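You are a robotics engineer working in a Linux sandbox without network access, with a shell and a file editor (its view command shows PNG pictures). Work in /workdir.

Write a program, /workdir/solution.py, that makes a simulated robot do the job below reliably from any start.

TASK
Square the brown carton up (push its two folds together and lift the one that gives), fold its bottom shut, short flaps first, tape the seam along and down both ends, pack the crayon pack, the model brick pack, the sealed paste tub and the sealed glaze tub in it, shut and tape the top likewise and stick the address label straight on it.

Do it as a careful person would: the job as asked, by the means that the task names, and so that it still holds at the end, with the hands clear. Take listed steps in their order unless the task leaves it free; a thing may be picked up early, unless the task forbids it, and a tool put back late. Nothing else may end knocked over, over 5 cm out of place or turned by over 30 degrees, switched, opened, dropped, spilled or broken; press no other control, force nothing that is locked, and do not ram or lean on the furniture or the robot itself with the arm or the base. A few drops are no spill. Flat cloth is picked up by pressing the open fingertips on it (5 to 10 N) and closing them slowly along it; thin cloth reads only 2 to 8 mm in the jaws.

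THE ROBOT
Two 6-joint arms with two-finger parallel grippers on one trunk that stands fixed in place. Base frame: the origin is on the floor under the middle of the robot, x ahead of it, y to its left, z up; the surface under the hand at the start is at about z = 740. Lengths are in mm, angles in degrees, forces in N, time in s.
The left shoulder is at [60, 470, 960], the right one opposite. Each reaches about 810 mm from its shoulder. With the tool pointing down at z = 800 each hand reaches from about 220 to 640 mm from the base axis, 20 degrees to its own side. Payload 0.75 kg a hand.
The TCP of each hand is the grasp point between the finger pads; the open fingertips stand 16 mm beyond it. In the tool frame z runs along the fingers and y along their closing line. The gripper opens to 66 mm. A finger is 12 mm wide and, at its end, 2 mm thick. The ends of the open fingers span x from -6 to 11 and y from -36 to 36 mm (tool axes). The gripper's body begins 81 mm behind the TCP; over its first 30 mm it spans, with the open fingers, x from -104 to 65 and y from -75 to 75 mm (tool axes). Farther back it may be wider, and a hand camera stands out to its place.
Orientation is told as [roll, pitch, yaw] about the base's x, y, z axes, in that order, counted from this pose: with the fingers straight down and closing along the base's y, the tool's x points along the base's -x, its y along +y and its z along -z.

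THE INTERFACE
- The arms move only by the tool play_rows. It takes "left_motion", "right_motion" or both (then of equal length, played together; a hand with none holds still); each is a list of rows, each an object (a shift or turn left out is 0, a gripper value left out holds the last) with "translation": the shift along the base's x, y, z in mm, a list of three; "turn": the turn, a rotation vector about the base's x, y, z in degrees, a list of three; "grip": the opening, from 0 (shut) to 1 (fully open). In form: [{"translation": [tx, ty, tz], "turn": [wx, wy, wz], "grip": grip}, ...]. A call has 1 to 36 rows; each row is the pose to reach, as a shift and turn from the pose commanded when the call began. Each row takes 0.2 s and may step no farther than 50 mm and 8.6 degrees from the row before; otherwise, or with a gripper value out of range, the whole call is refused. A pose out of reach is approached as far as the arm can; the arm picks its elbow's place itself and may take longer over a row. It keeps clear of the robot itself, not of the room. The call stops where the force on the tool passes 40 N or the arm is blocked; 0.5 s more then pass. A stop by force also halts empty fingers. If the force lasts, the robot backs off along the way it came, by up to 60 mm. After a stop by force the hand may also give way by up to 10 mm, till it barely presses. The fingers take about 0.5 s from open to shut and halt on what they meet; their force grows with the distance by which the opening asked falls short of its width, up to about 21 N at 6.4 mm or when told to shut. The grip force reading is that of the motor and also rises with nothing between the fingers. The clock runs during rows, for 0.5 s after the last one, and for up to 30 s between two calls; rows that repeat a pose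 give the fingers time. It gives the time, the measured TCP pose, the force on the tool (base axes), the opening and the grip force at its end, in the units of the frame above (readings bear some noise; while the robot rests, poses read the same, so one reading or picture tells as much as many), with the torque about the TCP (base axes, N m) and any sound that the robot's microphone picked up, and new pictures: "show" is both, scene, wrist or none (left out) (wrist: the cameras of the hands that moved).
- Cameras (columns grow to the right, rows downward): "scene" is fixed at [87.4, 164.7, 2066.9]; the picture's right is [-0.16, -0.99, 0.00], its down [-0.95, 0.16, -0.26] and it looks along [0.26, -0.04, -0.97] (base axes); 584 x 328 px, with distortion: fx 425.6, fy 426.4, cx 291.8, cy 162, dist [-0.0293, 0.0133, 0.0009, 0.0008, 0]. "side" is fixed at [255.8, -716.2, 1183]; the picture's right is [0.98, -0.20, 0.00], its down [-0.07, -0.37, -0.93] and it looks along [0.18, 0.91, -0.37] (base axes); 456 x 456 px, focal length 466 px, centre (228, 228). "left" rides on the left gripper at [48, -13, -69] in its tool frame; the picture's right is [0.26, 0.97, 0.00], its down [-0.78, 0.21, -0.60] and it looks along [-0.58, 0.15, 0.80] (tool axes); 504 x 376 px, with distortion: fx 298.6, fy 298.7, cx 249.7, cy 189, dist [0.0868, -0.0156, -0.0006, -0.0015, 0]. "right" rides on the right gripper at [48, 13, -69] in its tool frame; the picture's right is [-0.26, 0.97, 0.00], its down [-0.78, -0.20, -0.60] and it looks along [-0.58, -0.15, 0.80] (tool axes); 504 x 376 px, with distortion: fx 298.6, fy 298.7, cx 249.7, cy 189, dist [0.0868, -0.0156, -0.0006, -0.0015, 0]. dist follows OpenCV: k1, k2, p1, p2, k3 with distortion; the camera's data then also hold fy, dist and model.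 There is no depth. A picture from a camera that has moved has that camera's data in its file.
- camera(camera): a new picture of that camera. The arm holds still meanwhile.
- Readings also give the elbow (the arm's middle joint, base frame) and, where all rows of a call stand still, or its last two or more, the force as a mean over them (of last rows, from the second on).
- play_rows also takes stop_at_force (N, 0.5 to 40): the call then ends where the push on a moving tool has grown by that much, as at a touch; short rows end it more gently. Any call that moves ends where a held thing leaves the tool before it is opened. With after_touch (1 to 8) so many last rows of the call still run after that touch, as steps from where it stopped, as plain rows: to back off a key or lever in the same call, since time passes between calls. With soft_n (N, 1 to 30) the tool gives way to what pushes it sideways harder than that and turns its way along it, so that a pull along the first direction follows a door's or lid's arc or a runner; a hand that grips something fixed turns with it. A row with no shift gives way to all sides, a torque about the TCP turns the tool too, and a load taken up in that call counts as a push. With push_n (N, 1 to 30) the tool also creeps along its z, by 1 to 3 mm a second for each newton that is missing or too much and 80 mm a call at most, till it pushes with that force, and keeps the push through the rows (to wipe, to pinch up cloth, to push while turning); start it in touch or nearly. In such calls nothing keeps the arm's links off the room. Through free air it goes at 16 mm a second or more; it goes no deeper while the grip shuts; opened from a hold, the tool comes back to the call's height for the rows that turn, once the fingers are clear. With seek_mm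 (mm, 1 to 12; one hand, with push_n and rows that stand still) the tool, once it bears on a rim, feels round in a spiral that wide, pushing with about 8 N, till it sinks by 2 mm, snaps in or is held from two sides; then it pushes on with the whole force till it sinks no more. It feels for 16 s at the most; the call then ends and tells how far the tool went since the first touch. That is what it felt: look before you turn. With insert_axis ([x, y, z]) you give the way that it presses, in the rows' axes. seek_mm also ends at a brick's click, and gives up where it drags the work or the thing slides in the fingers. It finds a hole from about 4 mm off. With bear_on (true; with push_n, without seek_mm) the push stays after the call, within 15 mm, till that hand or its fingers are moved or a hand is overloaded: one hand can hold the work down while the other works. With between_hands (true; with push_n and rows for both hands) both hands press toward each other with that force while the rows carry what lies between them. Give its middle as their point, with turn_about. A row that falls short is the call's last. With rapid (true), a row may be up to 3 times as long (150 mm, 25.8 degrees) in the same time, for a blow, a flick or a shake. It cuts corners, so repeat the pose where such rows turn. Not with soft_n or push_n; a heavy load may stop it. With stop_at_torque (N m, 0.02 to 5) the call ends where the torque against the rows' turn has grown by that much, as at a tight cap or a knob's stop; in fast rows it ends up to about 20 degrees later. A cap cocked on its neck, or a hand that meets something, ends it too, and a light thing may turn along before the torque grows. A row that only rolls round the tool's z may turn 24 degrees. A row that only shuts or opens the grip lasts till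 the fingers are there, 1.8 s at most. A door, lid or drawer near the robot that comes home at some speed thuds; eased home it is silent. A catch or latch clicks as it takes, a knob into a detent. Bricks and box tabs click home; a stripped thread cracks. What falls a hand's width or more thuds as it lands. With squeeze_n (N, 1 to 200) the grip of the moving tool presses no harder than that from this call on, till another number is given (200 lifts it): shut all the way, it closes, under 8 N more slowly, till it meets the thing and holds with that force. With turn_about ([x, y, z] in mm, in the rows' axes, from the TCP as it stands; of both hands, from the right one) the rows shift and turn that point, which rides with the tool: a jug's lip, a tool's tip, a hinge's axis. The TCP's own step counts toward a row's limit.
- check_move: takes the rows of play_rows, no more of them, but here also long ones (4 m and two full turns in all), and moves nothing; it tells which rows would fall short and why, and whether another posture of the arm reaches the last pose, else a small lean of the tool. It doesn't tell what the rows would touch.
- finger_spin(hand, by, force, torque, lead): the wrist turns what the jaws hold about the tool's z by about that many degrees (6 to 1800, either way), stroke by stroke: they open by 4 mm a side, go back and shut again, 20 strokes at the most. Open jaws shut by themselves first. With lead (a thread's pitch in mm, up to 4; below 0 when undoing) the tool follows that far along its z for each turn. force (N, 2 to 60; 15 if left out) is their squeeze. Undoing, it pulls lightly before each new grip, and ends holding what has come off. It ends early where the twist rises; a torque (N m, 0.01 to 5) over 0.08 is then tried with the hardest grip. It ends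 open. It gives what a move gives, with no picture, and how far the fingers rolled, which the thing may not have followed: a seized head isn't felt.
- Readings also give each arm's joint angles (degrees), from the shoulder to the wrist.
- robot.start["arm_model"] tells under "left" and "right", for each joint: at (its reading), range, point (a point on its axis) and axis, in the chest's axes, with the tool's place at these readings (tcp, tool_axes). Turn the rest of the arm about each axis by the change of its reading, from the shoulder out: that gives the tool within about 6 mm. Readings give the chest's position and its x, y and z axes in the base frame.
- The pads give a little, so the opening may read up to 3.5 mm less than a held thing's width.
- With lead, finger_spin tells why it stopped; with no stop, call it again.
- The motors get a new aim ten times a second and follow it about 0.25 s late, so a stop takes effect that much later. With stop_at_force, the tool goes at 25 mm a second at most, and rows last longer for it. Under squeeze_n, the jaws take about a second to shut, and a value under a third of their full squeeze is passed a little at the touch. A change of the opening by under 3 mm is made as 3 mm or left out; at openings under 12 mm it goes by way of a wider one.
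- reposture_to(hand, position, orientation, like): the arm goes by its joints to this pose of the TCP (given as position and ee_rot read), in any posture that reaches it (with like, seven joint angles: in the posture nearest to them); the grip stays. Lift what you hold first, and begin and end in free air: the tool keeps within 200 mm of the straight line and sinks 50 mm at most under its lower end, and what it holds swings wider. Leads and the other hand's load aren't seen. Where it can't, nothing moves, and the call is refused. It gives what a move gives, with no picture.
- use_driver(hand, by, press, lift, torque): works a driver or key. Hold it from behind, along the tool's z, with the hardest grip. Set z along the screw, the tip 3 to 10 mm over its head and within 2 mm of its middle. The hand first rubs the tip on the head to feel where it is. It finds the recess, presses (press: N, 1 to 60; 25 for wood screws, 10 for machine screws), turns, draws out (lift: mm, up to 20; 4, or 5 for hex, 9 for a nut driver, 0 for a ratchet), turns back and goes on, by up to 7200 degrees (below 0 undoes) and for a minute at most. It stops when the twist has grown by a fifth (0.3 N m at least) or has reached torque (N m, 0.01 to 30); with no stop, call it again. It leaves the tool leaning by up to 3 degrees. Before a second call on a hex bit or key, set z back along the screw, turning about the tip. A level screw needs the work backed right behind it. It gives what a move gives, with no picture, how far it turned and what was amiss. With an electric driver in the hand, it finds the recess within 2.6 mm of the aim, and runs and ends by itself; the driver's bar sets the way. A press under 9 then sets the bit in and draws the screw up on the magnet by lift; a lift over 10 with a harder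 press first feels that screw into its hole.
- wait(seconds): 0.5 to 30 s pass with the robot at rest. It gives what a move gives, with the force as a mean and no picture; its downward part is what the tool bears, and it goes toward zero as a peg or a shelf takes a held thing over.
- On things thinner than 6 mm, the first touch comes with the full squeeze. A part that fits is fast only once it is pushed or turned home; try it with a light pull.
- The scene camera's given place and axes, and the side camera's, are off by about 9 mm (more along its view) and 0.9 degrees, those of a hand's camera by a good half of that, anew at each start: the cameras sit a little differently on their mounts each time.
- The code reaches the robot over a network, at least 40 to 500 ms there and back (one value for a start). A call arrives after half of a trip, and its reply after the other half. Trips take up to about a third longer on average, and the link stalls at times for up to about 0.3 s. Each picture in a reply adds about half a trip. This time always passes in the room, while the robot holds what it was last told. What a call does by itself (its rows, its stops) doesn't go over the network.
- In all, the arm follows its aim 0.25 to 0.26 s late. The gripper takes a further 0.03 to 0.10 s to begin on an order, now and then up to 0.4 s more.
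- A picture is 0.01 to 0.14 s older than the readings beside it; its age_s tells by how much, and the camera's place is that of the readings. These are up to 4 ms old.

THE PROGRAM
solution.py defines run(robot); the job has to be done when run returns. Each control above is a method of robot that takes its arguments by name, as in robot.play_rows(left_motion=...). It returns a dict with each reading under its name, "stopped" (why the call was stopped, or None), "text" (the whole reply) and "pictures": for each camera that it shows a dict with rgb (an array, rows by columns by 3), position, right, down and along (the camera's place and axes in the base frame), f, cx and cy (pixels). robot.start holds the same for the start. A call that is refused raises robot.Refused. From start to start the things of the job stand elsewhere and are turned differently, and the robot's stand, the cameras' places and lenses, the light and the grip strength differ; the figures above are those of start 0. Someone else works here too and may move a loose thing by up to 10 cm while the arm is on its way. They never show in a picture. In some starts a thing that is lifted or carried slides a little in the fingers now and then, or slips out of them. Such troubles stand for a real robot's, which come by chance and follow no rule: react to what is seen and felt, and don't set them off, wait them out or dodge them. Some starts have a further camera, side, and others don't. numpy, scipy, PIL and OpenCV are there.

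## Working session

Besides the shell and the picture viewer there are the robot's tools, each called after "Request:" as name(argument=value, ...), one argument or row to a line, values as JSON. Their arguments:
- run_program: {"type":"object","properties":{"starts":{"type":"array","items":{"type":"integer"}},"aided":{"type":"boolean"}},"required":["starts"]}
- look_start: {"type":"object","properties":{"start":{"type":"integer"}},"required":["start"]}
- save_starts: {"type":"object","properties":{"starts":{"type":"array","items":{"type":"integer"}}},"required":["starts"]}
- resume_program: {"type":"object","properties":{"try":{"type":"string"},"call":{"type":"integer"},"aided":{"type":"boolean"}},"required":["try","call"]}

Start 0 reads:
time: 0.0
left_position: [378.8, 405.5, 1003.4]
left_ee_rot: [0.1, 0.8, 0.0]
left_contact_force: [-1.1, 0.6, -0.2]
left_ft_torque: [0.02, 0.0, 0.01]
left_finger_gap: 65.9
left_grip_force: 0.1
left_joint angles: [11.4, -4.8, 0.0, 106.5, 0.1, 79.1, 11.3]
left_elbow: [93.0, 463.1, 1264.0]
right_position: [286.9, -29.7, 1036.7]
right_ee_rot: [-0.8, 0.5, 0.2]
right_contact_force: [0.1, 1.1, 0.6]
right_ft_torque: [-0.02, 0.06, -0.01]
right_finger_gap: 65.9
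right_grip_force: 0.1
right_joint angles: [62.7, 30.2, 0.0, 50.8, 0.1, 100.0, 62.4]
right_elbow: [153.1, -289.9, 1189.0]
chest position: [0.0, -0.1, 960.1]
chest axes: [[1.0, 0.0, 0.0], [0.0, 1.0, 0.0], [0.0, 0.0, 1.0]]
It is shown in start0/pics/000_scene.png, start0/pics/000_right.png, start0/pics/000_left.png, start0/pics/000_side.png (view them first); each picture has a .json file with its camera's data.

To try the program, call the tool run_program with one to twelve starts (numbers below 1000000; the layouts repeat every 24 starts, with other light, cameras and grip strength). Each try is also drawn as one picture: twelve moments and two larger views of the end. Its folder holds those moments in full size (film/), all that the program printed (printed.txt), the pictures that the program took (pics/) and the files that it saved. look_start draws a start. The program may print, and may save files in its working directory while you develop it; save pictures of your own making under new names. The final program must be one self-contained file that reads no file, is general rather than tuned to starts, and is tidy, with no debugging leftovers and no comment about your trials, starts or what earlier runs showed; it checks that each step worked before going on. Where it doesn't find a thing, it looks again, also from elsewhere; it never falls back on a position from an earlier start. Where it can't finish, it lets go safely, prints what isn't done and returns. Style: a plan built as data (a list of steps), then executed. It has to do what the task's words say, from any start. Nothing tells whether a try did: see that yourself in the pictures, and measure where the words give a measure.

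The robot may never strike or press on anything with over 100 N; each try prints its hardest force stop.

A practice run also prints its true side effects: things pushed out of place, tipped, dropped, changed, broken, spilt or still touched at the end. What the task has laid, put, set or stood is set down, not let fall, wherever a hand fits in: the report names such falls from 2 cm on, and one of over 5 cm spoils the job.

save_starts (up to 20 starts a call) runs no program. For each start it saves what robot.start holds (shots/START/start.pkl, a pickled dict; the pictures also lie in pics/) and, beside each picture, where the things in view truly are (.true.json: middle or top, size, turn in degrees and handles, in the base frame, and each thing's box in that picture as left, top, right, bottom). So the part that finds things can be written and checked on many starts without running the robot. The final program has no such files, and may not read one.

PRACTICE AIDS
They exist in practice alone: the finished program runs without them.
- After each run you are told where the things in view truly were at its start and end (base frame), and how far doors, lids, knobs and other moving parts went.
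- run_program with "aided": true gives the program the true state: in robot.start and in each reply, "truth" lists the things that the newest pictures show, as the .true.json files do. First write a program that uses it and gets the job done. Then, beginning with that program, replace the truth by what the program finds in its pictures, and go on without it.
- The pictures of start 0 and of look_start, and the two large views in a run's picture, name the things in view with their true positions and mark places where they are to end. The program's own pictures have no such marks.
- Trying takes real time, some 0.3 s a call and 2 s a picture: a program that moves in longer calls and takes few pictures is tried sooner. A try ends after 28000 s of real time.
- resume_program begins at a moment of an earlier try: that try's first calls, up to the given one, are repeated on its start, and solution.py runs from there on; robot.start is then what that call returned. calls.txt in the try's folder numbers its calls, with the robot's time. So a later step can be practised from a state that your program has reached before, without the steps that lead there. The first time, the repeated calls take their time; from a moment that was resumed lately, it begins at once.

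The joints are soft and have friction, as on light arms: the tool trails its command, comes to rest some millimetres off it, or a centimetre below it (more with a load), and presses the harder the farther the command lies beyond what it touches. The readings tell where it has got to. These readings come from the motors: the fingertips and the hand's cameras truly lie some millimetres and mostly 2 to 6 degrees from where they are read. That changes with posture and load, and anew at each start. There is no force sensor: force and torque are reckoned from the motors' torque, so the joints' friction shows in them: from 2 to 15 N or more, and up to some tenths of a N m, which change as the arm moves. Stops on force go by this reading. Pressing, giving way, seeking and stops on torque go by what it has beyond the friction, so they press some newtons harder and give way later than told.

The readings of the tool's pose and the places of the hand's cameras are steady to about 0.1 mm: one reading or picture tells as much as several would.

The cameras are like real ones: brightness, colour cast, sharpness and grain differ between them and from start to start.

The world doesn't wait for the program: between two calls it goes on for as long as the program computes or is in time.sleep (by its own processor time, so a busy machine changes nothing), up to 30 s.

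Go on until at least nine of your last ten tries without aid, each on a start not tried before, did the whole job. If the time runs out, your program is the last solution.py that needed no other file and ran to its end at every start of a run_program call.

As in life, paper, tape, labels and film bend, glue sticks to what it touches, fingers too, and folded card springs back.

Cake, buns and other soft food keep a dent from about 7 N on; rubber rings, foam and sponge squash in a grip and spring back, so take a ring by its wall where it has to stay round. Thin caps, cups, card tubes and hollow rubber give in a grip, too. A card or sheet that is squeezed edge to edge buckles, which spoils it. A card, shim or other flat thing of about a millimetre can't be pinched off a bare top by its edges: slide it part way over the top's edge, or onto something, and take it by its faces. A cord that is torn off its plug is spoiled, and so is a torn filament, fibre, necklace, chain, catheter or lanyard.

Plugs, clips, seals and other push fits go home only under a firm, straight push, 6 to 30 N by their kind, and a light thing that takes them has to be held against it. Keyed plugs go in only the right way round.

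```bash
cd /workdir; ls -laR . | head -60; cat start0/pics/*.json
```

```text
.:
total 16
drwxr-xr-x  4 agent agent 4096 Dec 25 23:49 .
drwxr-xr-x 22 root  root  4096 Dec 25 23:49 ..
drwxr-xr-x  2 agent agent 4096 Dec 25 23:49 pics
drwxr-xr-x  3 agent agent 4096 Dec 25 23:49 start0

./pics:
total 8
drwxr-xr-x 2 agent agent 4096 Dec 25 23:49 .
drwxr-xr-x 4 agent agent 4096 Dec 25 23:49 ..

./start0:
total 12
drwxr-xr-x 3 agent agent 4096 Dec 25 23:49 .
drwxr-xr-x 4 agent agent 4096 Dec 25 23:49 ..
drwxr-xr-x 2 agent agent 4096 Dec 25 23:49 pics

./start0/pics:
total 1092
drwxr-xr-x 2 agent agent   4096 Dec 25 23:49 .
drwxr-xr-x 3 agent agent   4096 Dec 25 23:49 ..
-rw-r--r-- 1 agent agent    274 Jan  1  1970 000_left.json
-rw-r--r-- 1 agent agent 218773 Jan  1  1970 000_left.png
-rw-r--r-- 1 agent agent    277 Jan  1  1970 000_right.json
-rw-r--r-- 1 agent agent 272314 Jan  1  1970 000_right.png
-rw-r--r-- 1 agent agent    274 Jan  1  1970 000_scene.json
-rw-r--r-- 1 agent agent 302840 Jan  1  1970 000_scene.png
-rw-r--r-- 1 agent agent    195 Jan  1  1970 000_side.json
-rw-r--r-- 1 agent agent 294826 Jan  1  1970 000_side.png
{"position": [331.8, 392.6, 1073.4], "right": [-0.2554, 0.9668, 0.0035], "down": [0.7837, 0.2049, 0.5864], "along": [0.5663, 0.1525, -0.81], "f": 298.6, "cx": 249.7, "cy": 189.0, "fy": 298.7, "dist": [0.0868, -0.0156, -0.0006, -0.0015, 0], "model": "radial", "age_s": 0.021}{"position": [240.2, -15.9, 1106.6], "right": [0.2522, 0.9675, -0.0166], "down": [0.7815, -0.1936, 0.5931], "along": [0.5706, -0.1625, -0.805], "f": 298.6, "cx": 249.7, "cy": 189.0, "fy": 298.7, "dist": [0.0868, -0.0156, -0.0006, -0.0015, 0], "model": "radial", "age_s": 0.032}{"position": [87.4, 164.7, 2066.9], "right": [-0.1641, -0.9864, 0.0], "down": [-0.9528, 0.1585, -0.2588],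 "along": [0.2552, -0.0425, -0.9659], "f": 425.6, "cx": 291.8, "cy": 162.0, "fy": 426.4, "dist": [-0.0293, 0.0133, 0.0009, 0.0008, 0], "model": "radial", "age_s": 0.038}{"position": [255.8, -716.2, 1183.0], "right": [0.9807, -0.1956, 0.0], "down": [-0.073, -0.366, -0.9278], "along": [0.1814, 0.9099, -0.3732], "f": 466.2, "cx": 228.0, "cy": 228.0, "age_s": 0.019}
```

View /workdir/start0/pics/000_scene.png

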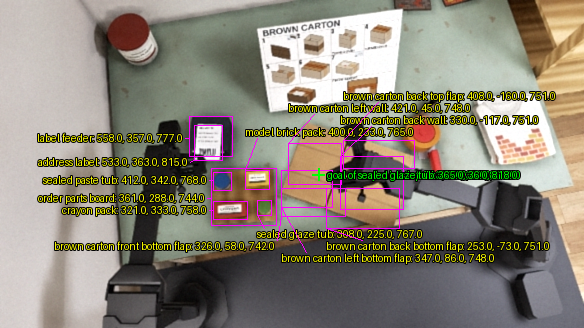

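View /workdir/start0/pics/000_side.png

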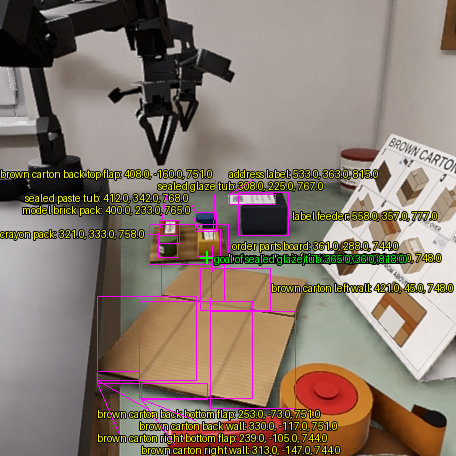

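View /workdir/start0/pics/000_left.png

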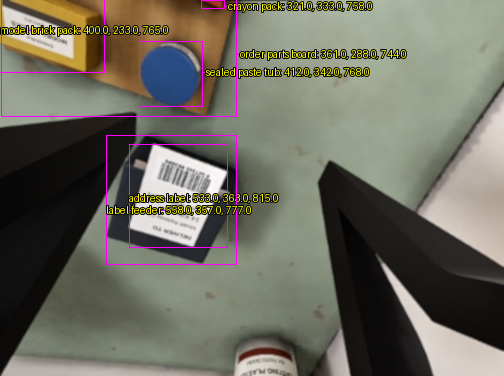

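View /workdir/start0/pics/000_right.png

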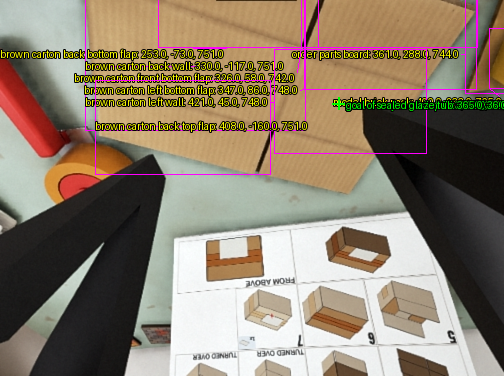

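Request:
save_starts(
  starts=[0,1,2,3,4,5,6,7,8,9,10,11],
)

```text
shots/0: start.pkl, pics/000_scene.true.json, pics/000_right.true.json, pics/000_left.true.json, pics/000_side.true.json
shots/1: start.pkl, pics/000_scene.true.json, pics/000_right.true.json, pics/000_left.true.json, pics/000_side.true.json
shots/2: start.pkl, pics/000_scene.true.json, pics/000_right.true.json, pics/000_left.true.json, pics/000_side.true.json
shots/3: start.pkl, pics/000_scene.true.json, pics/000_right.true.json, pics/000_left.true.json, pics/000_side.true.json
shots/4: start.pkl, pics/000_scene.true.json, pics/000_right.true.json, pics/000_left.true.json, pics/000_side.true.json
shots/5: start.pkl, pics/000_scene.true.json, pics/000_right.true.json, pics/000_left.true.json, pics/000_side.true.json
shots/6: start.pkl, pics/000_scene.true.json, pics/000_right.true.json, pics/000_left.true.json, pics/000_side.true.json
shots/7: start.pkl, pics/000_scene.true.json, pics/000_right.true.json, pics/000_left.true.json, pics/000_side.true.json
shots/8: start.pkl, pics/000_scene.true.json, pics/000_right.true.json, pics/000_left.true.json, pics/000_side.true.json
shots/9: start.pkl, pics/000_scene.true.json, pics/000_right.true.json, pics/000_left.true.json, pics/000_side.true.json
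shots/10: start.pkl, pics/000_scene.true.json, pics/000_right.true.json, pics/000_left.true.json, pics/000_side.true.json
shots/11: start.pkl, pics/000_scene.true.json, pics/000_right.true.json, pics/000_left.true.json, pics/000_side.true.json
```

```bash
cd /workdir; nproc; free -g; python3 -c "import numpy, scipy, cv2, PIL, sys; print(sys.version, numpy.__version__, scipy.__version__, cv2.__version__, PIL.__version__)"; pip list 2>/dev/null | head -50
```

```text
2
               total        used        free      shared  buff/cache   available
Mem:               3           0           3           0           0           3
Swap:              0           0           0
3.13.15 (main, Aug  5 2026, 12:25:43) [GCC 15.3.0] 2.3.5 1.16.1 4.12.0 12.3.0
```

```bash
cd /workdir; ls shots/0 shots/0/pics; python3 - <<'E'
import json,pickle
seen={}
for c in ['scene','side','left','right']:
    d=json.load(open(f'shots/0/pics/000_{c}.true.json'))
    print(c,type(d), len(d))
    for t in (d if isinstance(d,list) else d.get('things',d)):
        if isinstance(t,dict):
            if t.get('name') not in seen:
                seen[t.get('name')]=1; print(t)
        else: print(t)
s=pickle.load(open('shots/0/start.pkl','rb'))
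for k,v in s.items():
    if k=='pictures': print({c:list(p.keys()) for c,p in v.items()})
    else: print(k,':',v)
E
```

```text
shots/0:
pics
start.pkl

shots/0/pics:
000_left.json
000_left.png
000_left.true.json
000_right.json
000_right.png
000_right.true.json
000_scene.json
000_scene.png
000_scene.true.json
000_side.json
000_side.png
000_side.true.json
scene <class 'dict'> 2
{'name': 'crayon pack', 'centre': [321.0, 333.0, 758.0], 'size': [100.0, 46.0, 20.0], 'yaw': -97.0, 'tilt': 0, 'foot_top_z': [748.0, 768.0], 'box': [213, 201, 247, 219]}
{'name': 'brown carton inside', 'top': [365.0, 36.0, 818.0], 'size': [208.0, 138.0], 'yaw': -119.0}
{'name': 'model brick pack', 'centre': [400.0, 233.0, 765.0], 'size': [72.0, 46.0, 34.0], 'yaw': -97.0, 'tilt': 0, 'foot_top_z': [748.0, 782.0], 'box': [245, 170, 269, 189]}
{'name': 'sealed paste tub', 'centre': [412.0, 342.0, 768.0], 'size': [52.0, 52.0, 40.0], 'yaw': -97.0, 'tilt': 0, 'foot_top_z': [748.0, 788.0], 'box': [213, 172, 231, 190]}
{'name': 'sealed glaze tub', 'centre': [308.0, 225.0, 767.0], 'size': [42.0, 42.0, 38.0], 'yaw': -97.0, 'tilt': 0, 'foot_top_z': [748.0, 786.0], 'box': [257, 200, 271, 215]}
{'name': 'address label', 'centre': [533.0, 363.0, 815.0], 'size': [76.0, 114.0, 0.0], 'yaw': -101.0, 'tilt': 0, 'foot_top_z': [814.0, 816.0], 'box': [194, 125, 222, 160]}
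{'name': 'order parts board', 'centre': [361.0, 288.0, 744.0], 'size': [200.0, 170.0, 8.0], 'yaw': -97.0, 'tilt': 0, 'foot_top_z': [740.0, 748.0], 'box': [211, 168, 276, 225]}
{'name': 'brown carton back bottom flap', 'centre': [253.0, -73.0, 751.0], 'handles': [[209.0, -89.0, 751.0]], 'moves': 'turns', 'axis': [-0.49, -0.87, 0.0], 'pivot': [286.0, -92.0, 751.0], 'now': 0.0, 'shut_open': [90.0, 0.0], 'box': [326, 188, 399, 228]}
{'name': 'label feeder', 'centre': [558.0, 357.0, 777.0], 'size': [120.0, 118.0, 75.0], 'yaw': -101.0, 'tilt': 0, 'foot_top_z': [740.0, 815.0], 'box': [189, 116, 232, 156]}
{'name': 'brown carton back wall', 'centre': [330.0, -117.0, 751.0], 'moves': 'turns', 'axis': [-0.87, 0.49, 0.0], 'pivot': [276.0, -212.0, 749.0], 'now': 178.0, 'shut_open': [90.0, 0.0], 'box': [340, 156, 403, 209]}
{'name': 'brown carton right bottom flap', 'centre': [239.0, -105.0, 744.0], 'handles': [[225.0, -70.0, 744.0]], 'moves': 'turns', 'axis': [0.49, 0.87, -0.03], 'pivot': [272.0, -124.0, 744.0], 'now': -0.0, 'shut_open': [90.0, 0.0]}
{'name': 'brown carton front bottom flap', 'centre': [326.0, 58.0, 742.0], 'handles': [[318.0, 103.0, 742.0]], 'moves': 'turns', 'axis': [0.49, 0.87, 0.0], 'pivot': [360.0, 39.0, 742.0], 'now': 0.0, 'shut_open': [90.0, 0.0], 'box': [281, 188, 345, 216]}
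{'name': 'brown carton left bottom flap', 'centre': [347.0, 86.0, 748.0], 'handles': [[309.0, 80.0, 749.0]], 'moves': 'turns', 'axis': [-0.49, -0.87, 0.03], 'pivot': [380.0, 68.0, 748.0], 'now': 0.0, 'shut_open': [90.0, 0.0], 'box': [281, 170, 332, 207]}
{'name': 'brown carton right wall', 'centre': [313.0, -147.0, 744.0], 'moves': 'turns', 'axis': [-0.87, 0.49, 0.0], 'pivot': [350.0, -82.0, 743.0], 'now': 2.0, 'shut_open': [90.0, 0.0]}
{'name': 'brown carton left wall', 'centre': [421.0, 45.0, 748.0], 'moves': 'turns', 'axis': [-0.87, 0.49, 0.0], 'pivot': [384.0, -21.0, 749.0], 'now': 2.0, 'shut_open': [90.0, 0.0], 'box': [288, 143, 341, 184]}
{'name': 'brown carton back top flap', 'centre': [408.0, -160.0, 751.0], 'handles': [[434.0, -175.0, 751.0]], 'moves': 'turns', 'axis': [0.49, 0.87, 0.0], 'pivot': [374.0, -141.0, 751.0], 'now': 0.0, 'shut_open': [90.0, 0.0], 'box': [343, 140, 414, 168]}
side <class 'dict'> 2
left <class 'dict'> 2
right <class 'dict'> 2
stopped : None
text : time: 0.0
left_position: [378.8, 405.5, 1003.4]
left_ee_rot: [0.1, 0.8, 0.0]
left_contact_force: [-1.1, 0.6, -0.2]
left_ft_torque: [0.02, 0.0, 0.01]
left_finger_gap: 65.9
left_grip_force: 0.1
left_joint angles: [11.4, -4.8, 0.0, 106.5, 0.1, 79.1, 11.3]
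left_elbow: [93.0, 463.1, 1264.0]
right_position: [286.9, -29.7, 1036.7]
right_ee_rot: [-0.8, 0.5, 0.2]
right_contact_force: [0.1, 1.1, 0.6]
right_ft_torque: [-0.02, 0.06, -0.01]
right_finger_gap: 65.9
right_grip_force: 0.1
right_joint angles: [62.7, 30.2, 0.0, 50.8, 0.1, 100.0, 62.4]
right_elbow: [153.1, -289.9, 1189.0]
chest position: [0.0, -0.1, 960.1]
chest axes: [[1.0, 0.0, 0.0], [0.0, 1.0, 0.0], [0.0, 0.0, 1.0]]
time : 0.0
left_position : [378.8, 405.5, 1003.4]
left_ee_rot : [0.1, 0.8, 0.0]
left_contact_force : [-1.1, 0.6, -0.2]
left_ft_torque : [0.02, 0.0, 0.01]
left_finger_gap : 65.9
left_grip_force : 0.1
left_joint angles : [11.4, -4.8, 0.0, 106.5, 0.1, 79.1, 11.3]
left_elbow : [93.0, 463.1, 1264.0]
right_position : [286.9, -29.7, 1036.7]
right_ee_rot : [-0.8, 0.5, 0.2]
right_contact_force : [0.1, 1.1, 0.6]
right_ft_torque : [-0.02, 0.06, -0.01]
right_finger_gap : 65.9
right_grip_force : 0.1
right_joint angles : [62.7, 30.2, 0.0, 50.8, 0.1, 100.0, 62.4]
right_elbow : [153.1, -289.9, 1189.0]
chest position : [0.0, -0.1, 960.1]
chest axes : [[1.0, 0.0, 0.0], [0.0, 1.0, 0.0], [0.0, 0.0, 1.0]]
{'scene': ['position', 'right', 'down', 'along', 'f', 'cx', 'cy', 'fy', 'dist', 'model', 'age_s', 'rgb'], 'right': ['position', 'right', 'down', 'along', 'f', 'cx', 'cy', 'fy', 'dist', 'model', 'age_s', 'rgb'], 'left': ['position', 'right', 'down', 'along', 'f', 'cx', 'cy', 'fy', 'dist', 'model', 'age_s', 'rgb'], 'side': ['position', 'right', 'down', 'along', 'f', 'cx', 'cy', 'age_s', 'rgb']}
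arm_model : {'left': {'at': [11.37, -4.83, 0.0, 106.51, 0.1, 79.12, 11.3], 'range': [[-175.0, 175.0], [-104.0, 70.0], [0.0, 0.0], [2.0, 178.0], [-175.0, 175.0], [-105.0, 126.0], [-175.0, 175.0]], 'point': [[60.0, 470.0, -48.0], [60.0, 470.0, 0.0], [60.0, 470.0, 0.0], [93.4, 463.3, 304.0], [285.4, 424.7, 263.5], [381.4, 405.4, 243.2], [379.9, 405.5, 138.5]], 'axis': [[0.0, 0.0, -1.0], [0.1971, 0.9804, 0.0], [0.0, 0.0, 0.0], [0.1971, 0.9804, 0.0], [-0.9601, 0.193, 0.2025], [0.1967, 0.9805, -0.0017], [0.014, -0.0011, 0.9999]], 'slides': [False, False, False, False, False, False, False], 'tcp': [378.7, 405.6, 43.5], 'tool_axes': [[-0.9999, 0.0001, 0.0132], [0.0001, 1.0, 0.0011], [-0.0132, 0.0011, -0.9999]]}, 'right': {'at': [62.71, 30.19, 0.0, 50.78, 0.11, 99.98, 62.45], 'range': [[-175.0, 175.0], [-104.0, 70.0], [0.0, 0.0], [2.0, 178.0], [-175.0, 175.0], [-105.0, 126.0], [-175.0, 175.0]], 'point': [[60.0, -470.0, -48.1], [60.0, -470.0, 0.0], [60.0, -470.0, 0.0], [152.8, -290.2, 229.4], [243.3, -114.7, 260.7], [288.6, -26.9, 276.4], [287.6, -28.3, 171.7]], 'axis': [[0.0, 0.0, 1.0], [-0.8887, 0.4585, 0.0], [0.0, 0.0, 0.0], [-0.8887, 0.4585, 0.0], [0.4528, 0.8777, 0.1569], [-0.8888, 0.4582, 0.0019], [-0.0093, -0.014, -0.9999]], 'slides': [False, False, False, False, False, False, False], 'tcp': [286.8, -29.7, 76.7], 'tool_axes': [[-1.0, -0.0041, 0.0086], [-0.0042, 0.9999, -0.0139], [-0.0085, -0.014, -0.9999]]}}
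```

```bash
cd /workdir; python3 - <<'E'
import json,pickle
d=json.load(open(f'shots/0/pics/000_scene.true.json')); print({k:(v if k!='things' else '') for k,v in d.items()})
names=set()
for s in range(12):
    seen={}
    for c in ['scene','side','left','right']:
        try: d=json.load(open(f'shots/{s}/pics/000_{c}.true.json'))
        except Exception as e: continue
        for t in d['things']: seen.setdefault(t['name'],t)
    print('--',s)
    for n,t in seen.items():
        names.add(n)
        if 'flap' in n or 'wall' in n: continue
        print('  ',n,t.get('centre',t.get('top')),t.get('size'),t.get('yaw'))
    if s==3: break
print(names)
E
python3 - <<'E'
from PIL import Image
ims=[Image.open(f'/workdir/shots/{s}/pics/000_scene.png') for s in range(12)]
W=Image.new('RGB',(584*3,328*4))
for i,im in enumerate(ims): W.paste(im,((i%3)*584,(i//3)*328))
W.save('/workdir/m.png')
E
```

```text
{'time_s': 0.0, 'things': ''}
-- 0
   crayon pack [321.0, 333.0, 758.0] [100.0, 46.0, 20.0] -97.0
   brown carton inside [365.0, 36.0, 818.0] [208.0, 138.0] -119.0
   model brick pack [400.0, 233.0, 765.0] [72.0, 46.0, 34.0] -97.0
   sealed paste tub [412.0, 342.0, 768.0] [52.0, 52.0, 40.0] -97.0
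   sealed glaze tub [308.0, 225.0, 767.0] [42.0, 42.0, 38.0] -97.0
   address label [533.0, 363.0, 815.0] [76.0, 114.0, 0.0] -101.0
   order parts board [361.0, 288.0, 744.0] [200.0, 170.0, 8.0] -97.0
   label feeder [558.0, 357.0, 777.0] [120.0, 118.0, 75.0] -101.0
-- 1
   brown carton [429.0, -34.0, 742.0] [220.0, 101.0, 4.0] -85.0
   crayon pack [316.0, 389.0, 758.0] [100.0, 46.0, 20.0] -98.0
   brown carton inside [385.0, -38.0, 818.0] [208.0, 138.0] -85.0
   model brick pack [393.0, 288.0, 765.0] [72.0, 46.0, 34.0] -98.0
   sealed paste tub [408.0, 397.0, 768.0] [52.0, 52.0, 40.0] -98.0
   sealed glaze tub [302.0, 282.0, 767.0] [42.0, 42.0, 38.0] -98.0
   address label [521.0, 242.0, 815.0] [76.0, 114.0, 0.0] -82.0
   order parts board [355.0, 343.0, 744.0] [200.0, 170.0, 8.0] -98.0
   label feeder [547.0, 246.0, 777.0] [120.0, 118.0, 75.0] -82.0
-- 2
   brown carton [494.0, -51.0, 742.0] [220.0, 101.0, 4.0] -80.0
   crayon pack [432.0, 306.0, 758.0] [100.0, 46.0, 20.0] -98.0
   brown carton inside [450.0, -59.0, 818.0] [208.0, 138.0] -80.0
   model brick pack [509.0, 204.0, 765.0] [72.0, 46.0, 34.0] -98.0
   sealed paste tub [524.0, 313.0, 768.0] [52.0, 52.0, 40.0] -98.0
   sealed glaze tub [417.0, 199.0, 767.0] [42.0, 42.0, 38.0] -98.0
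   address label [633.0, 278.0, 815.0] [76.0, 114.0, 0.0] -81.0
   order parts board [471.0, 260.0, 744.0] [200.0, 170.0, 8.0] -98.0
   label feeder [658.0, 282.0, 777.0] [120.0, 118.0, 75.0] -81.0
-- 3
   brown carton [500.0, -33.0, 742.0] [220.0, 101.0, 4.0] -86.0
   crayon pack [404.0, 273.0, 758.0] [100.0, 46.0, 20.0] -92.0
   brown carton inside [456.0, -36.0, 818.0] [208.0, 138.0] -86.0
   model brick pack [491.0, 180.0, 765.0] [72.0, 46.0, 34.0] -92.0
   sealed paste tub [494.0, 290.0, 768.0] [52.0, 52.0, 40.0] -92.0
   sealed glaze tub [400.0, 165.0, 767.0] [42.0, 42.0, 38.0] -92.0
   address label [628.0, 316.0, 815.0] [76.0, 114.0, 0.0] -110.0
   order parts board [448.0, 232.0, 744.0] [200.0, 170.0, 8.0] -92.0
   label feeder [653.0, 307.0, 777.0] [120.0, 118.0, 75.0] -110.0
{'model brick pack', 'brown carton left bottom flap', 'address label', 'brown carton', 'brown carton right wall', 'sealed paste tub', 'brown carton inside', 'brown carton back bottom flap', 'label feeder', 'order parts board', 'crayon pack', 'brown carton right bottom flap', 'brown carton left wall', 'brown carton front bottom flap', 'brown carton back top flap', 'brown carton back wall', 'sealed glaze tub'}
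```

View /workdir/m.png

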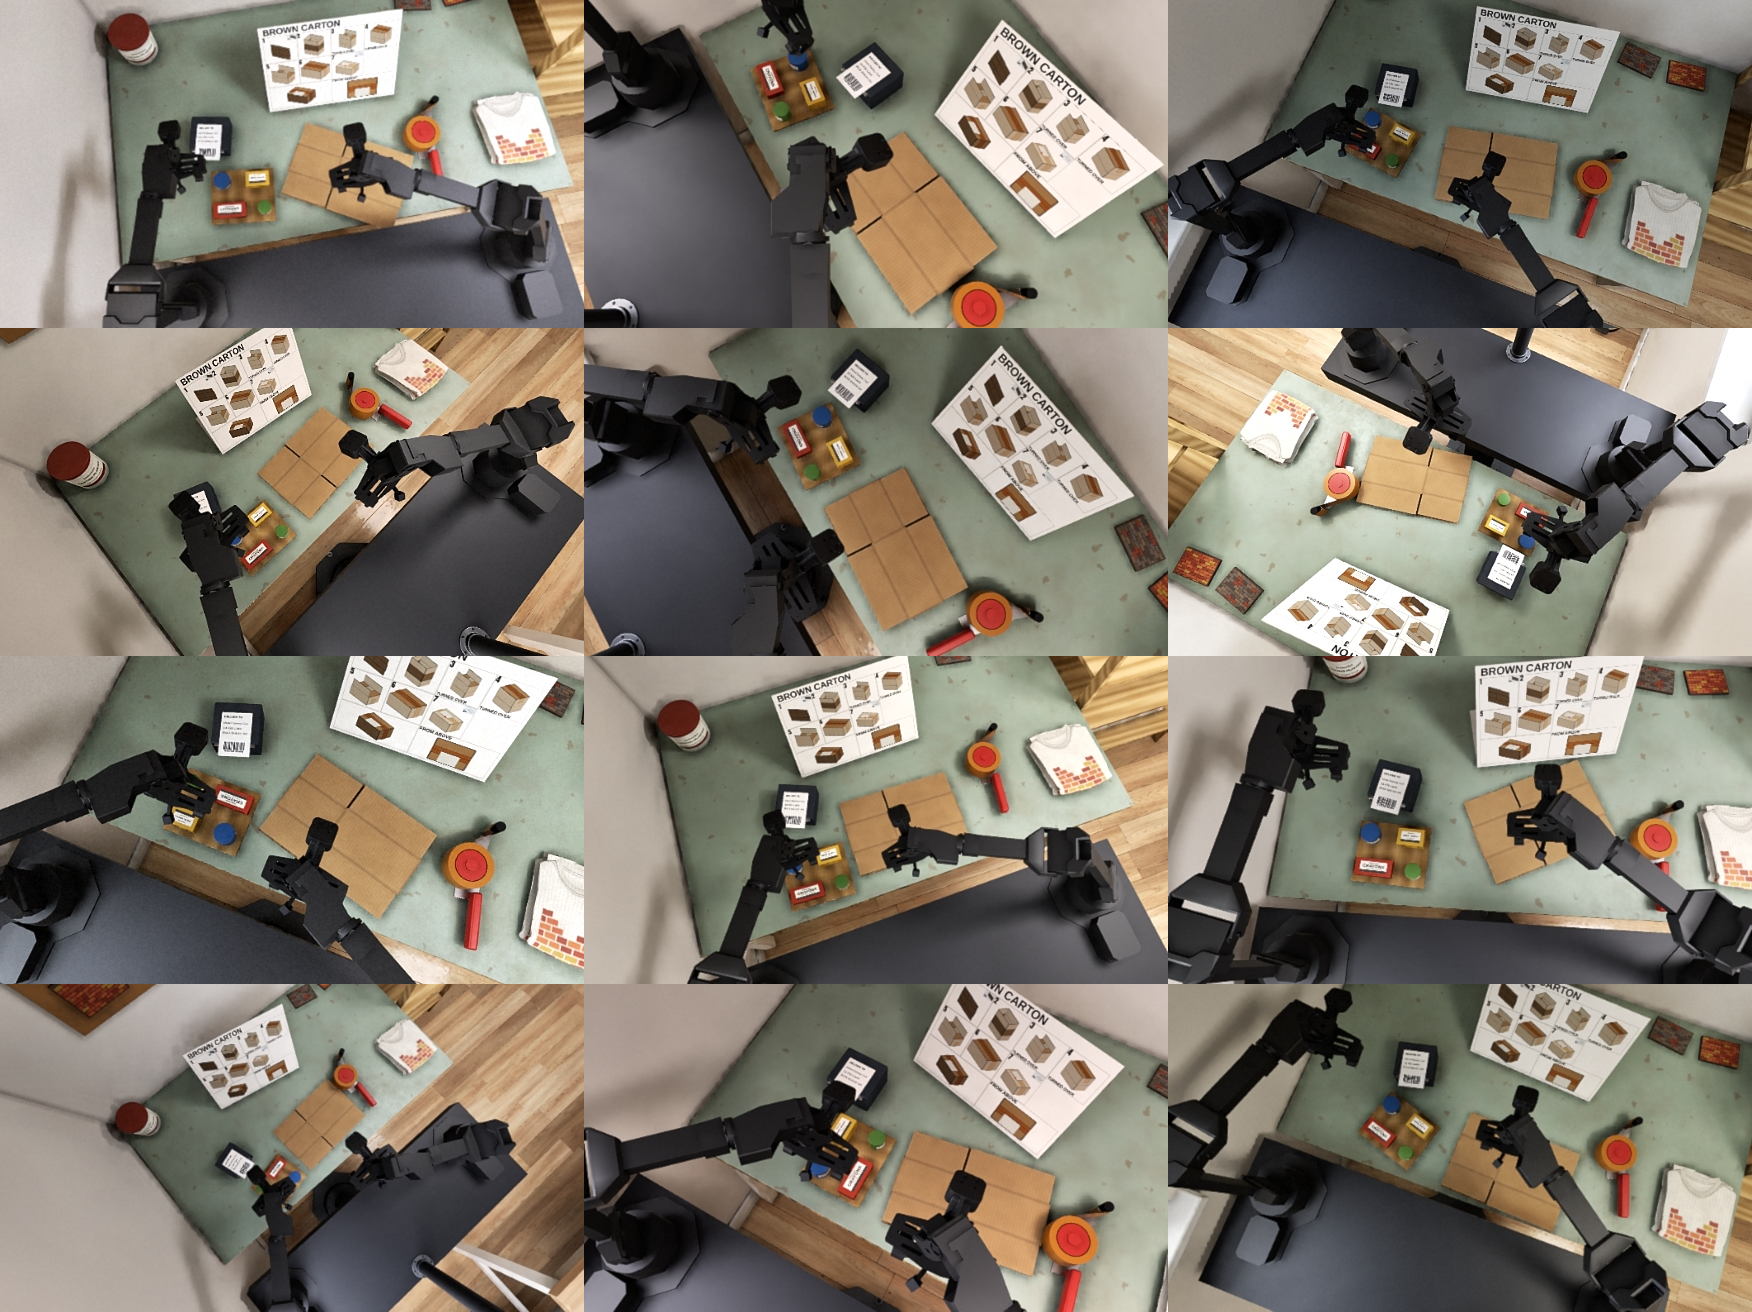

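Request:
save_starts(
  starts=[12,13,14,15,16,17,18,19,20,21,22,23],
)

```text
shots/12: start.pkl, pics/000_scene.true.json, pics/000_right.true.json, pics/000_left.true.json, pics/000_side.true.json
shots/13: start.pkl, pics/000_scene.true.json, pics/000_right.true.json, pics/000_left.true.json, pics/000_side.true.json
shots/14: start.pkl, pics/000_scene.true.json, pics/000_right.true.json, pics/000_left.true.json, pics/000_side.true.json
shots/15: start.pkl, pics/000_scene.true.json, pics/000_right.true.json, pics/000_left.true.json, pics/000_side.true.json
shots/16: start.pkl, pics/000_scene.true.json, pics/000_right.true.json, pics/000_left.true.json, pics/000_side.true.json
shots/17: start.pkl, pics/000_scene.true.json, pics/000_right.true.json, pics/000_left.true.json, pics/000_side.true.json
shots/18: start.pkl, pics/000_scene.true.json, pics/000_right.true.json, pics/000_left.true.json, pics/000_side.true.json
shots/19: start.pkl, pics/000_scene.true.json, pics/000_right.true.json, pics/000_left.true.json, pics/000_side.true.json
shots/20: start.pkl, pics/000_scene.true.json, pics/000_right.true.json, pics/000_left.true.json, pics/000_side.true.json
shots/21: start.pkl, pics/000_scene.true.json, pics/000_right.true.json, pics/000_left.true.json, pics/000_side.true.json
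shots/22: start.pkl, pics/000_scene.true.json, pics/000_right.true.json, pics/000_left.true.json, pics/000_side.true.json
shots/23: start.pkl, pics/000_scene.true.json, pics/000_right.true.json, pics/000_left.true.json, pics/000_side.true.json
```

```bash
cd /workdir; python3 - <<'E'
import json,pickle,os
import numpy as np
for s in range(24):
    seen={}
    cs=[]
    for c in ['scene','side','left','right']:
        try: d=json.load(open(f'shots/{s}/pics/000_{c}.true.json'))
        except Exception as e: continue
        cs.append(c)
        for t in d['things']: seen.setdefault(t['name'],t)
    st=pickle.load(open(f'shots/{s}/start.pkl','rb'))
    g=lambda n:(lambda t:(t.get('centre',t.get('top'))[:2],t.get('yaw')) if t else None)(seen.get(n))
    sc=st['pictures']['scene']
    print(s,'side' in cs,g('brown carton inside'),g('order parts board'),g('label feeder'),sc['position'],round(sc['f']),sc['rgb'].shape[:2], st['chest position'],st['arm_model']['left']['point'][1])
    extra=[n for n in seen if 'carton' not in n and n not in ('crayon pack','model brick pack','sealed paste tub','sealed glaze tub','address label','order parts board','label feeder')]
    if extra: print(extra, [seen[e] for e in extra])
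seen={}
for s in range(24):
    for c in ['scene','side','left','right']:
        try: d=json.load(open(f'shots/{s}/pics/000_{c}.true.json'))
        except Exception as e: continue
        if s==3:
            for t in d['things']: seen.setdefault(t['name'],t)
for n,t in seen.items():
    if 'carton' in n: print({k:v for k,v in t.items() if k!='box'})
E
```

```text
0 True ([365.0, 36.0], -119.0) ([361.0, 288.0], -97.0) ([558.0, 357.0], -101.0) [  87.4  164.7 2066.9] 426 (328, 584) [0.0, -0.1, 960.1] [60.0, 470.0, 0.0]
1 True ([385.0, -38.0], -85.0) ([355.0, 343.0], -98.0) ([547.0, 246.0], -82.0) [ 272.4 -251.4 1743.8] 420 (328, 584) [0.1, 0.1, 959.9] [60.0, 470.0, 0.0]
2 True ([450.0, -59.0], -80.0) ([471.0, 260.0], -98.0) ([658.0, 282.0], -81.0) [ 160.7 -117.2 2093.6] 426 (328, 584) [-0.2, 0.1, 959.9] [60.0, 470.0, 0.0]
3 True ([456.0, -36.0], -86.0) ([448.0, 232.0], -92.0) ([653.0, 307.0], -110.0) [ 272.7  237.6 1701.6] 286 (328, 584) [-0.1, 0.1, 960.0] [60.0, 470.0, 0.0]
4 True ([444.0, -47.0], -95.0) ([448.0, 224.0], -95.0) ([637.0, 310.0], -73.0) [ 462.8  -74.  1768.6] 376 (328, 584) [0.0, -0.2, 959.9] [60.0, 470.0, 0.0]
5 True ([303.0, -65.0], -76.0) ([345.0, 252.0], -91.0) ([524.0, 278.0], -90.0) [ 530.3  110.9 1738.7] 284 (328, 584) [0.0, -0.1, 960.1] [60.0, 470.0, 0.0]
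6 True ([431.0, -16.0], -105.0) ([381.0, 236.0], 91.0) ([595.0, 251.0], -72.0) [ 237.3  -49.1 1805.6] 426 (328, 584) [-0.1, 0.1, 960.1] [60.0, 470.0, 0.0]
7 True ([405.0, 11.0], -92.0) ([374.0, 246.0], -93.0) ([601.0, 240.0], -112.0) [  86.   149.3 2029.4] 426 (328, 584) [-0.1, 0.1, 959.9] [60.0, 470.0, 0.0]
8 True ([392.0, -46.0], -65.0) None ([524.0, 315.0], -101.0) [ 179.2  116.1 1757.7] 369 (328, 584) [0.1, -0.0, 960.1] [60.0, 470.0, 0.0]
9 True ([460.0, -20.0], -86.0) ([429.0, 223.0], 102.0) ([624.0, 311.0], -73.0) [ 420.3  176.5 1805.1] 232 (328, 584) [0.2, 0.0, 960.1] [60.0, 470.0, 0.0]
10 True ([454.0, -26.0], -82.0) ([462.0, 218.0], 0.0) ([650.0, 296.0], -92.0) [ 178.8  -17.8 1754.6] 426 (328, 584) [-0.1, -0.2, 960.0] [60.0, 470.0, 0.0]
11 True ([303.0, -26.0], -92.0) ([343.0, 267.0], -107.0) ([548.0, 286.0], -77.0) [ 202.8   19.4 1752.6] 328 (328, 584) [0.0, 0.0, 960.0] [60.0, 470.0, 0.0]
12 True ([403.0, -41.0], -75.0) ([362.0, 235.0], -92.0) ([597.0, 227.0], -121.0) [ 248.8  177.3 1761.6] 279 (328, 584) [0.0, 0.0, 960.1] [60.0, 470.0, 0.0]
13 True ([304.0, -44.0], -65.0) ([344.0, 232.0], -89.0) ([520.0, 228.0], -96.0) [ 120.6  -10.8 2081.6] 426 (328, 584) [-0.2, -0.1, 960.0] [60.0, 470.0, 0.0]
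14 True ([380.0, -49.0], -83.0) ([334.0, 339.0], -101.0) ([522.0, 277.0], -101.0) [  98.3 -332.  2042.1] 426 (328, 584) [-0.0, 0.0, 960.1] [60.0, 470.0, 0.0]
15 True ([429.0, -28.0], -91.0) ([425.0, 233.0], -99.0) ([640.0, 287.0], -93.0) [ 283.   -18.7 1774.6] 333 (328, 584) [0.2, -0.2, 959.9] [60.0, 470.0, 0.0]
16 True ([347.0, 23.0], -68.0) ([344.0, 306.0], -87.0) ([542.0, 323.0], -108.0) [ 302.1  398.7 1717.3] 312 (328, 584) [-0.2, 0.1, 960.1] [60.0, 470.0, 0.0]
17 True ([350.0, -10.0], -90.0) ([397.0, 307.0], 89.0) ([555.0, 245.0], -90.0) [  92.7  178.7 1725.3] 295 (328, 584) [0.0, 0.0, 959.9] [60.0, 470.0, 0.0]
18 True ([400.0, -16.0], -100.0) None None [ 157.1  230.8 1753.3] 277 (328, 584) [-0.0, -0.2, 960.0] [60.0, 470.0, 0.0]
19 True ([431.0, -51.0], -89.0) ([447.0, 248.0], -84.0) ([651.0, 288.0], -98.0) [ 165.3  395.1 2037.5] 426 (328, 584) [-0.0, -0.0, 959.9] [60.0, 470.0, 0.0]
20 True ([441.0, -27.0], -112.0) ([453.0, 257.0], 168.0) None [ 100.4  336.3 2017.8] 426 (328, 584) [-0.0, 0.0, 960.1] [60.0, 470.0, 0.0]
21 True ([423.0, -35.0], -103.0) ([469.0, 257.0], -87.0) None [ 300.1   75.5 1717. ] 296 (328, 584) [0.0, -0.0, 960.1] [60.0, 470.0, 0.0]
22 True ([350.0, -10.0], -90.0) ([350.0, 250.0], -90.0) ([555.0, 245.0], -90.0) [ 2.2630e+02 -5.0000e-01  1.7487e+03] 366 (328, 584) [-0.1, -0.1, 959.9] [60.0, 470.0, 0.0]
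23 True ([350.0, -10.0], -90.0) ([350.0, 250.0], -90.0) ([555.0, 245.0], -90.0) [ 216.9  269.2 1748.7] 301 (328, 584) [-0.1, -0.1, 959.9] [60.0, 470.0, 0.0]
{'name': 'brown carton', 'centre': [500.0, -33.0, 742.0], 'size': [220.0, 101.0, 4.0], 'yaw': -86.0, 'tilt': 0, 'foot_top_z': [740.0, 743.0]}
{'name': 'brown carton inside', 'top': [456.0, -36.0, 818.0], 'size': [208.0, 138.0], 'yaw': -86.0}
{'name': 'brown carton left bottom flap', 'centre': [413.0, -4.0, 748.0], 'handles': [[385.0, -30.0, 749.0]], 'moves': 'turns', 'axis': [0.07, -1.0, 0.03], 'pivot': [451.0, -1.0, 748.0], 'now': 0.0, 'shut_open': [90.0, 0.0]}
{'name': 'brown carton front bottom flap', 'centre': [412.0, -39.0, 742.0], 'handles': [[379.0, -6.0, 742.0]], 'moves': 'turns', 'axis': [-0.07, 1.0, 0.0], 'pivot': [450.0, -37.0, 742.0], 'now': 0.0, 'shut_open': [90.0, 0.0]}
{'name': 'brown carton back bottom flap', 'centre': [423.0, -189.0, 751.0], 'handles': [[396.0, -227.0, 751.0]], 'moves': 'turns', 'axis': [0.07, -1.0, 0.0], 'pivot': [461.0, -186.0, 751.0], 'now': 0.0, 'shut_open': [90.0, 0.0]}
{'name': 'brown carton left wall', 'centre': [498.0, 2.0, 748.0], 'moves': 'turns', 'axis': [-1.0, -0.07, 0.0], 'pivot': [503.0, -73.0, 749.0], 'now': 2.0, 'shut_open': [90.0, 0.0]}
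{'name': 'brown carton right bottom flap', 'centre': [429.0, -224.0, 744.0], 'handles': [[398.0, -202.0, 744.0]], 'moves': 'turns', 'axis': [-0.07, 1.0, -0.03], 'pivot': [467.0, -221.0, 744.0], 'now': -0.0, 'shut_open': [90.0, 0.0]}
{'name': 'brown carton back wall', 'centre': [511.0, -182.0, 751.0], 'moves': 'turns', 'axis': [-1.0, -0.07, 0.0], 'pivot': [519.0, -292.0, 749.0], 'now': 178.0, 'shut_open': [90.0, 0.0]}
{'name': 'brown carton right wall', 'centre': [514.0, -218.0, 744.0], 'moves': 'turns', 'axis': [-1.0, -0.07, 0.0], 'pivot': [508.0, -142.0, 743.0], 'now': 2.0, 'shut_open': [90.0, 0.0]}
```

Request:
look_start(
  start=22,
)

```text
time: 0.0
left_position: [420.9, 324.2, 1011.4]
left_ee_rot: [0.2, 0.8, 0.0]
left_contact_force: [-0.7, -0.9, -0.1]
left_ft_torque: [0.04, -0.02, -0.02]
left_finger_gap: 66.0
left_grip_force: 0.0
left_joint angles: [22.0, 6.9, 0.0, 90.7, 0.1, 83.3, 21.9]
left_elbow: [147.9, 434.0, 1251.0]
right_position: [349.3, -47.5, 1019.5]
right_ee_rot: [-0.7, 0.5, 0.3]
right_contact_force: [0.8, 0.5, -0.3]
right_ft_torque: [-0.04, 0.02, 0.03]
right_finger_gap: 66.0
right_grip_force: 0.0
right_joint angles: [55.6, 34.4, 0.0, 46.9, 0.1, 99.6, 55.3]
right_elbow: [184.0, -289.9, 1174.0]
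chest position: [-0.1, -0.1, 959.9]
chest axes: [[1.0, 0.0004, 0.0], [-0.0004, 1.0, 0.0], [0.0, 0.0, 1.0]]
pictures: runs/003_start22/pics/000_scene.png, runs/003_start22/pics/000_right.png, runs/003_start22/pics/000_left.png, runs/003_start22/pics/000_side.png
```

```bash
cd /workdir; python3 - <<'E'
from PIL import Image
ims=[Image.open(f'/workdir/shots/{s}/pics/000_side.png') for s in [1,2,4,5,6,22]]
print([i.size for i in ims])
W=Image.new('RGB',(456*3,456*2))
for i,im in enumerate(ims): W.paste(im,((i%3)*456,(i//3)*456))
W.save('/workdir/m.png')
E
```

```text
[(456, 456), (456, 456), (456, 456), (456, 456), (456, 456), (456, 456)]
```

View /workdir/m.png

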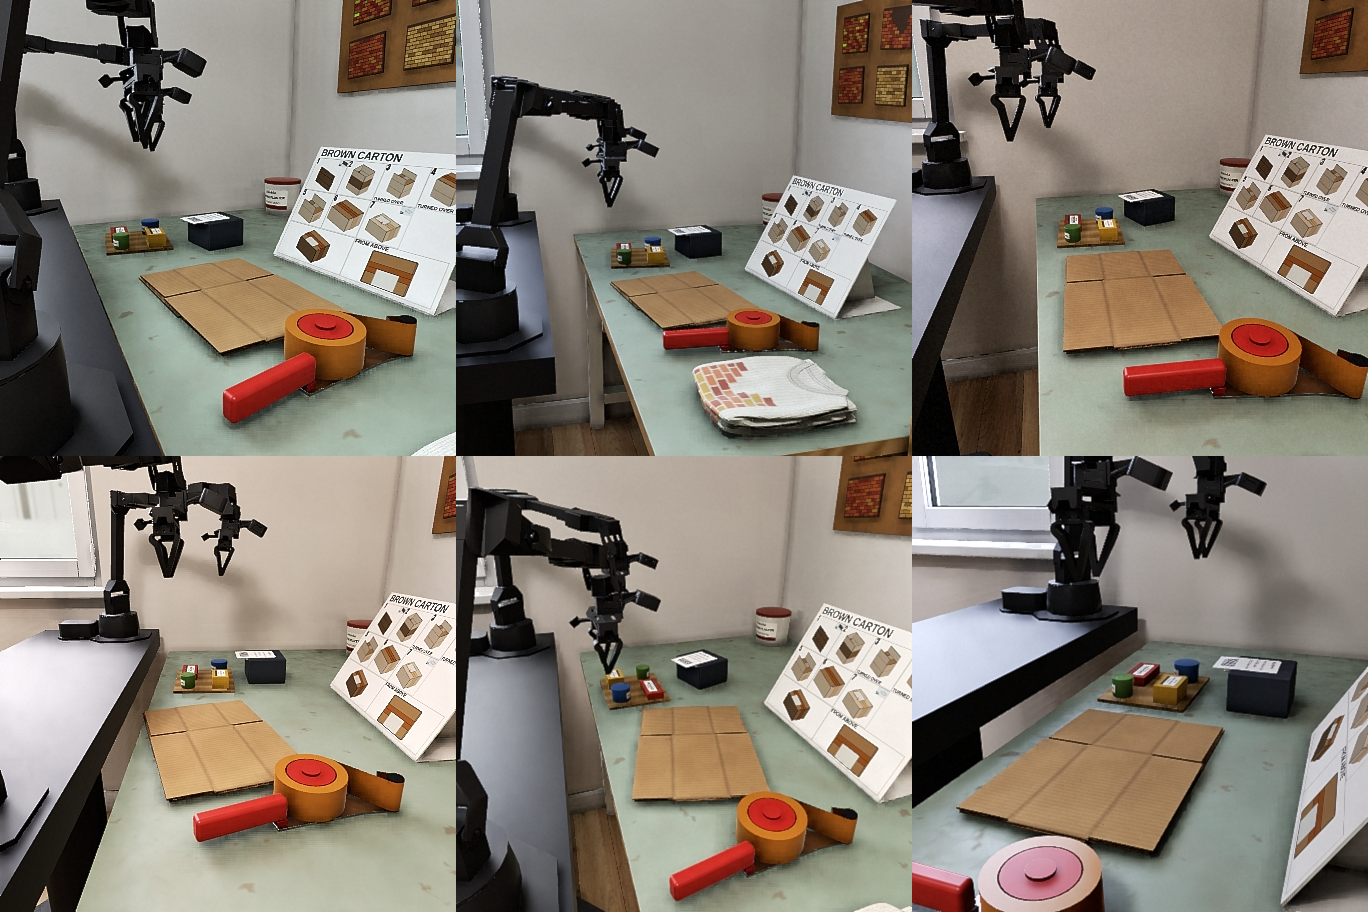

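```bash
mkdir -p /workdir/dev; cd /workdir; cat > dev/lib0.py <<'E'
import numpy as np, cv2, json, time
from scipy.spatial.transform import Rotation as Rot
A=np.array
R0=np.diag([-1.0,1.0,-1.0])
def unit(v):
    v=np.asarray(v,float); return v/np.linalg.norm(v)
def rpy2R(r): return Rot.from_euler('xyz',r,degrees=True).as_matrix()@R0
def R2rpy(R): return Rot.from_matrix(R@R0.T).as_euler('xyz',degrees=True)
def rot(axis,deg): return Rot.from_rotvec(unit(axis)*np.radians(deg)).as_matrix()
def frame(z,y):
    z=unit(z); y=np.asarray(y,float); y=unit(y-z*(y@z)); return np.column_stack([np.cross(y,z),y,z])
def frame_zx(z,x):
    z=unit(z); x=np.asarray(x,float); x=unit(x-z*(x@z)); return np.column_stack([x,np.cross(z,x),z])
def rv(R): return np.degrees(Rot.from_matrix(R).as_rotvec())
def Rv(w): return Rot.from_rotvec(np.radians(w)).as_matrix()
class Bot:
    def __init__(s,robot):
        s.r=robot; s.last=robot.start
        s.cmd={h:s.pose(h) for h in('left','right')}
    def pose(s,h): return A(s.last[h+'_position'],float),rpy2R(s.last[h+'_ee_rot'])
    def rows(s,h,p,R,n,grip=None):
        p0,Ra=s.cmd[h]; w=rv(R@Ra.T); out=[]
        for i in range(1,n+1):
            r={'translation':list((p-p0)*i/n),'turn':list(w*i/n)}
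            if grip is not None: r['grip']=grip
            out.append(r)
        return out
    def go(s,step=30,ang=7,hold=0,**k):
        T={h:k.pop(h) for h in('left','right') if h in k}
        n=1
        for h,t in T.items():
            n=max(n,int(np.ceil(np.linalg.norm(A(t[0])-s.cmd[h][0])/step)),int(np.ceil(np.linalg.norm(rv(t[1]@s.cmd[h][1].T))/ang)))
        n=min(n,36-hold)
        m={}
        for h,t in T.items():
            r=s.rows(h,A(t[0],float),t[1],n,t[2] if len(t)>2 else None); r+= [r[-1]]*hold
            m[h+'_motion']=r
        s.last=s.r.play_rows(**m,**k)
        for h,t in T.items(): s.cmd[h]=(A(t[0],float),t[1])
        return s.last
    def rep(s,h):
        p,R=s.pose(h); c=s.cmd[h]
        print(h,'p',p,'err',np.round(p-c[0],1),'rerr',np.round(rv(R@c[1].T),1),'F',s.last[h+'_contact_force'],'gap',s.last[h+'_finger_gap'],'q',s.last[h+'_joint angles'],'stop',s.last['stopped'])
def look_R(cam_dir,h,up=(0,0,1)):
    """tool rotation such that the camera looks along cam_dir with picture-down opposite to up"""
    sg=1 if h=='left' else -1
    al=unit([-0.58,0.15*sg,0.80]); dn=A([-0.78,0.21*sg,-0.60]); dn=unit(dn-al*(dn@al)); C=np.column_stack([np.cross(dn,al),dn,al])
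    a=unit(cam_dir); d=-A(up,float); d=unit(d-a*(d@a)); W=np.column_stack([np.cross(d,a),d,a])
    return W@C.T
def cam_pose(h,pos,target,up):
    R=look_R(A(target,float)-A(pos,float),h,up); sg=1 if h=='left' else -1
    return A(pos,float)-R@A([48,-13*sg,-69]),R
E
cat > solution.py <<'E'
import sys; sys.path.insert(0,'/workdir/dev')
from lib0 import *
def run(robot):
    b=Bot(robot)
    print(robot.start.keys())
    r=b.go(right=([330,-380,1000],rpy2R([0,0,0])),left=([330,400,1000],rpy2R([0,0,0])),show='both'); print(r['text']); b.rep('right')
    r=b.go(right=([400,-380,880],rpy2R([0,20,0])),left=([480,300,900],rpy2R([0,20,0])),show='wrist'); b.rep('right'); b.rep('left')
    r=b.go(right=([480,-380,860],rpy2R([0,30,0])),show='wrist'); b.rep('right')
    r=b.go(right=([520,-200,950],rpy2R([0,-20,20])),show='wrist'); b.rep('right')
    r=b.go(right=([600,-150,950],rpy2R([0,-30,20])),show='wrist'); b.rep('right')
    print(robot.check_move(right_motion=[{'translation':[200,0,0]}]))
    print(robot.camera(camera='scene').keys())
E
```

```text
(no output)
```

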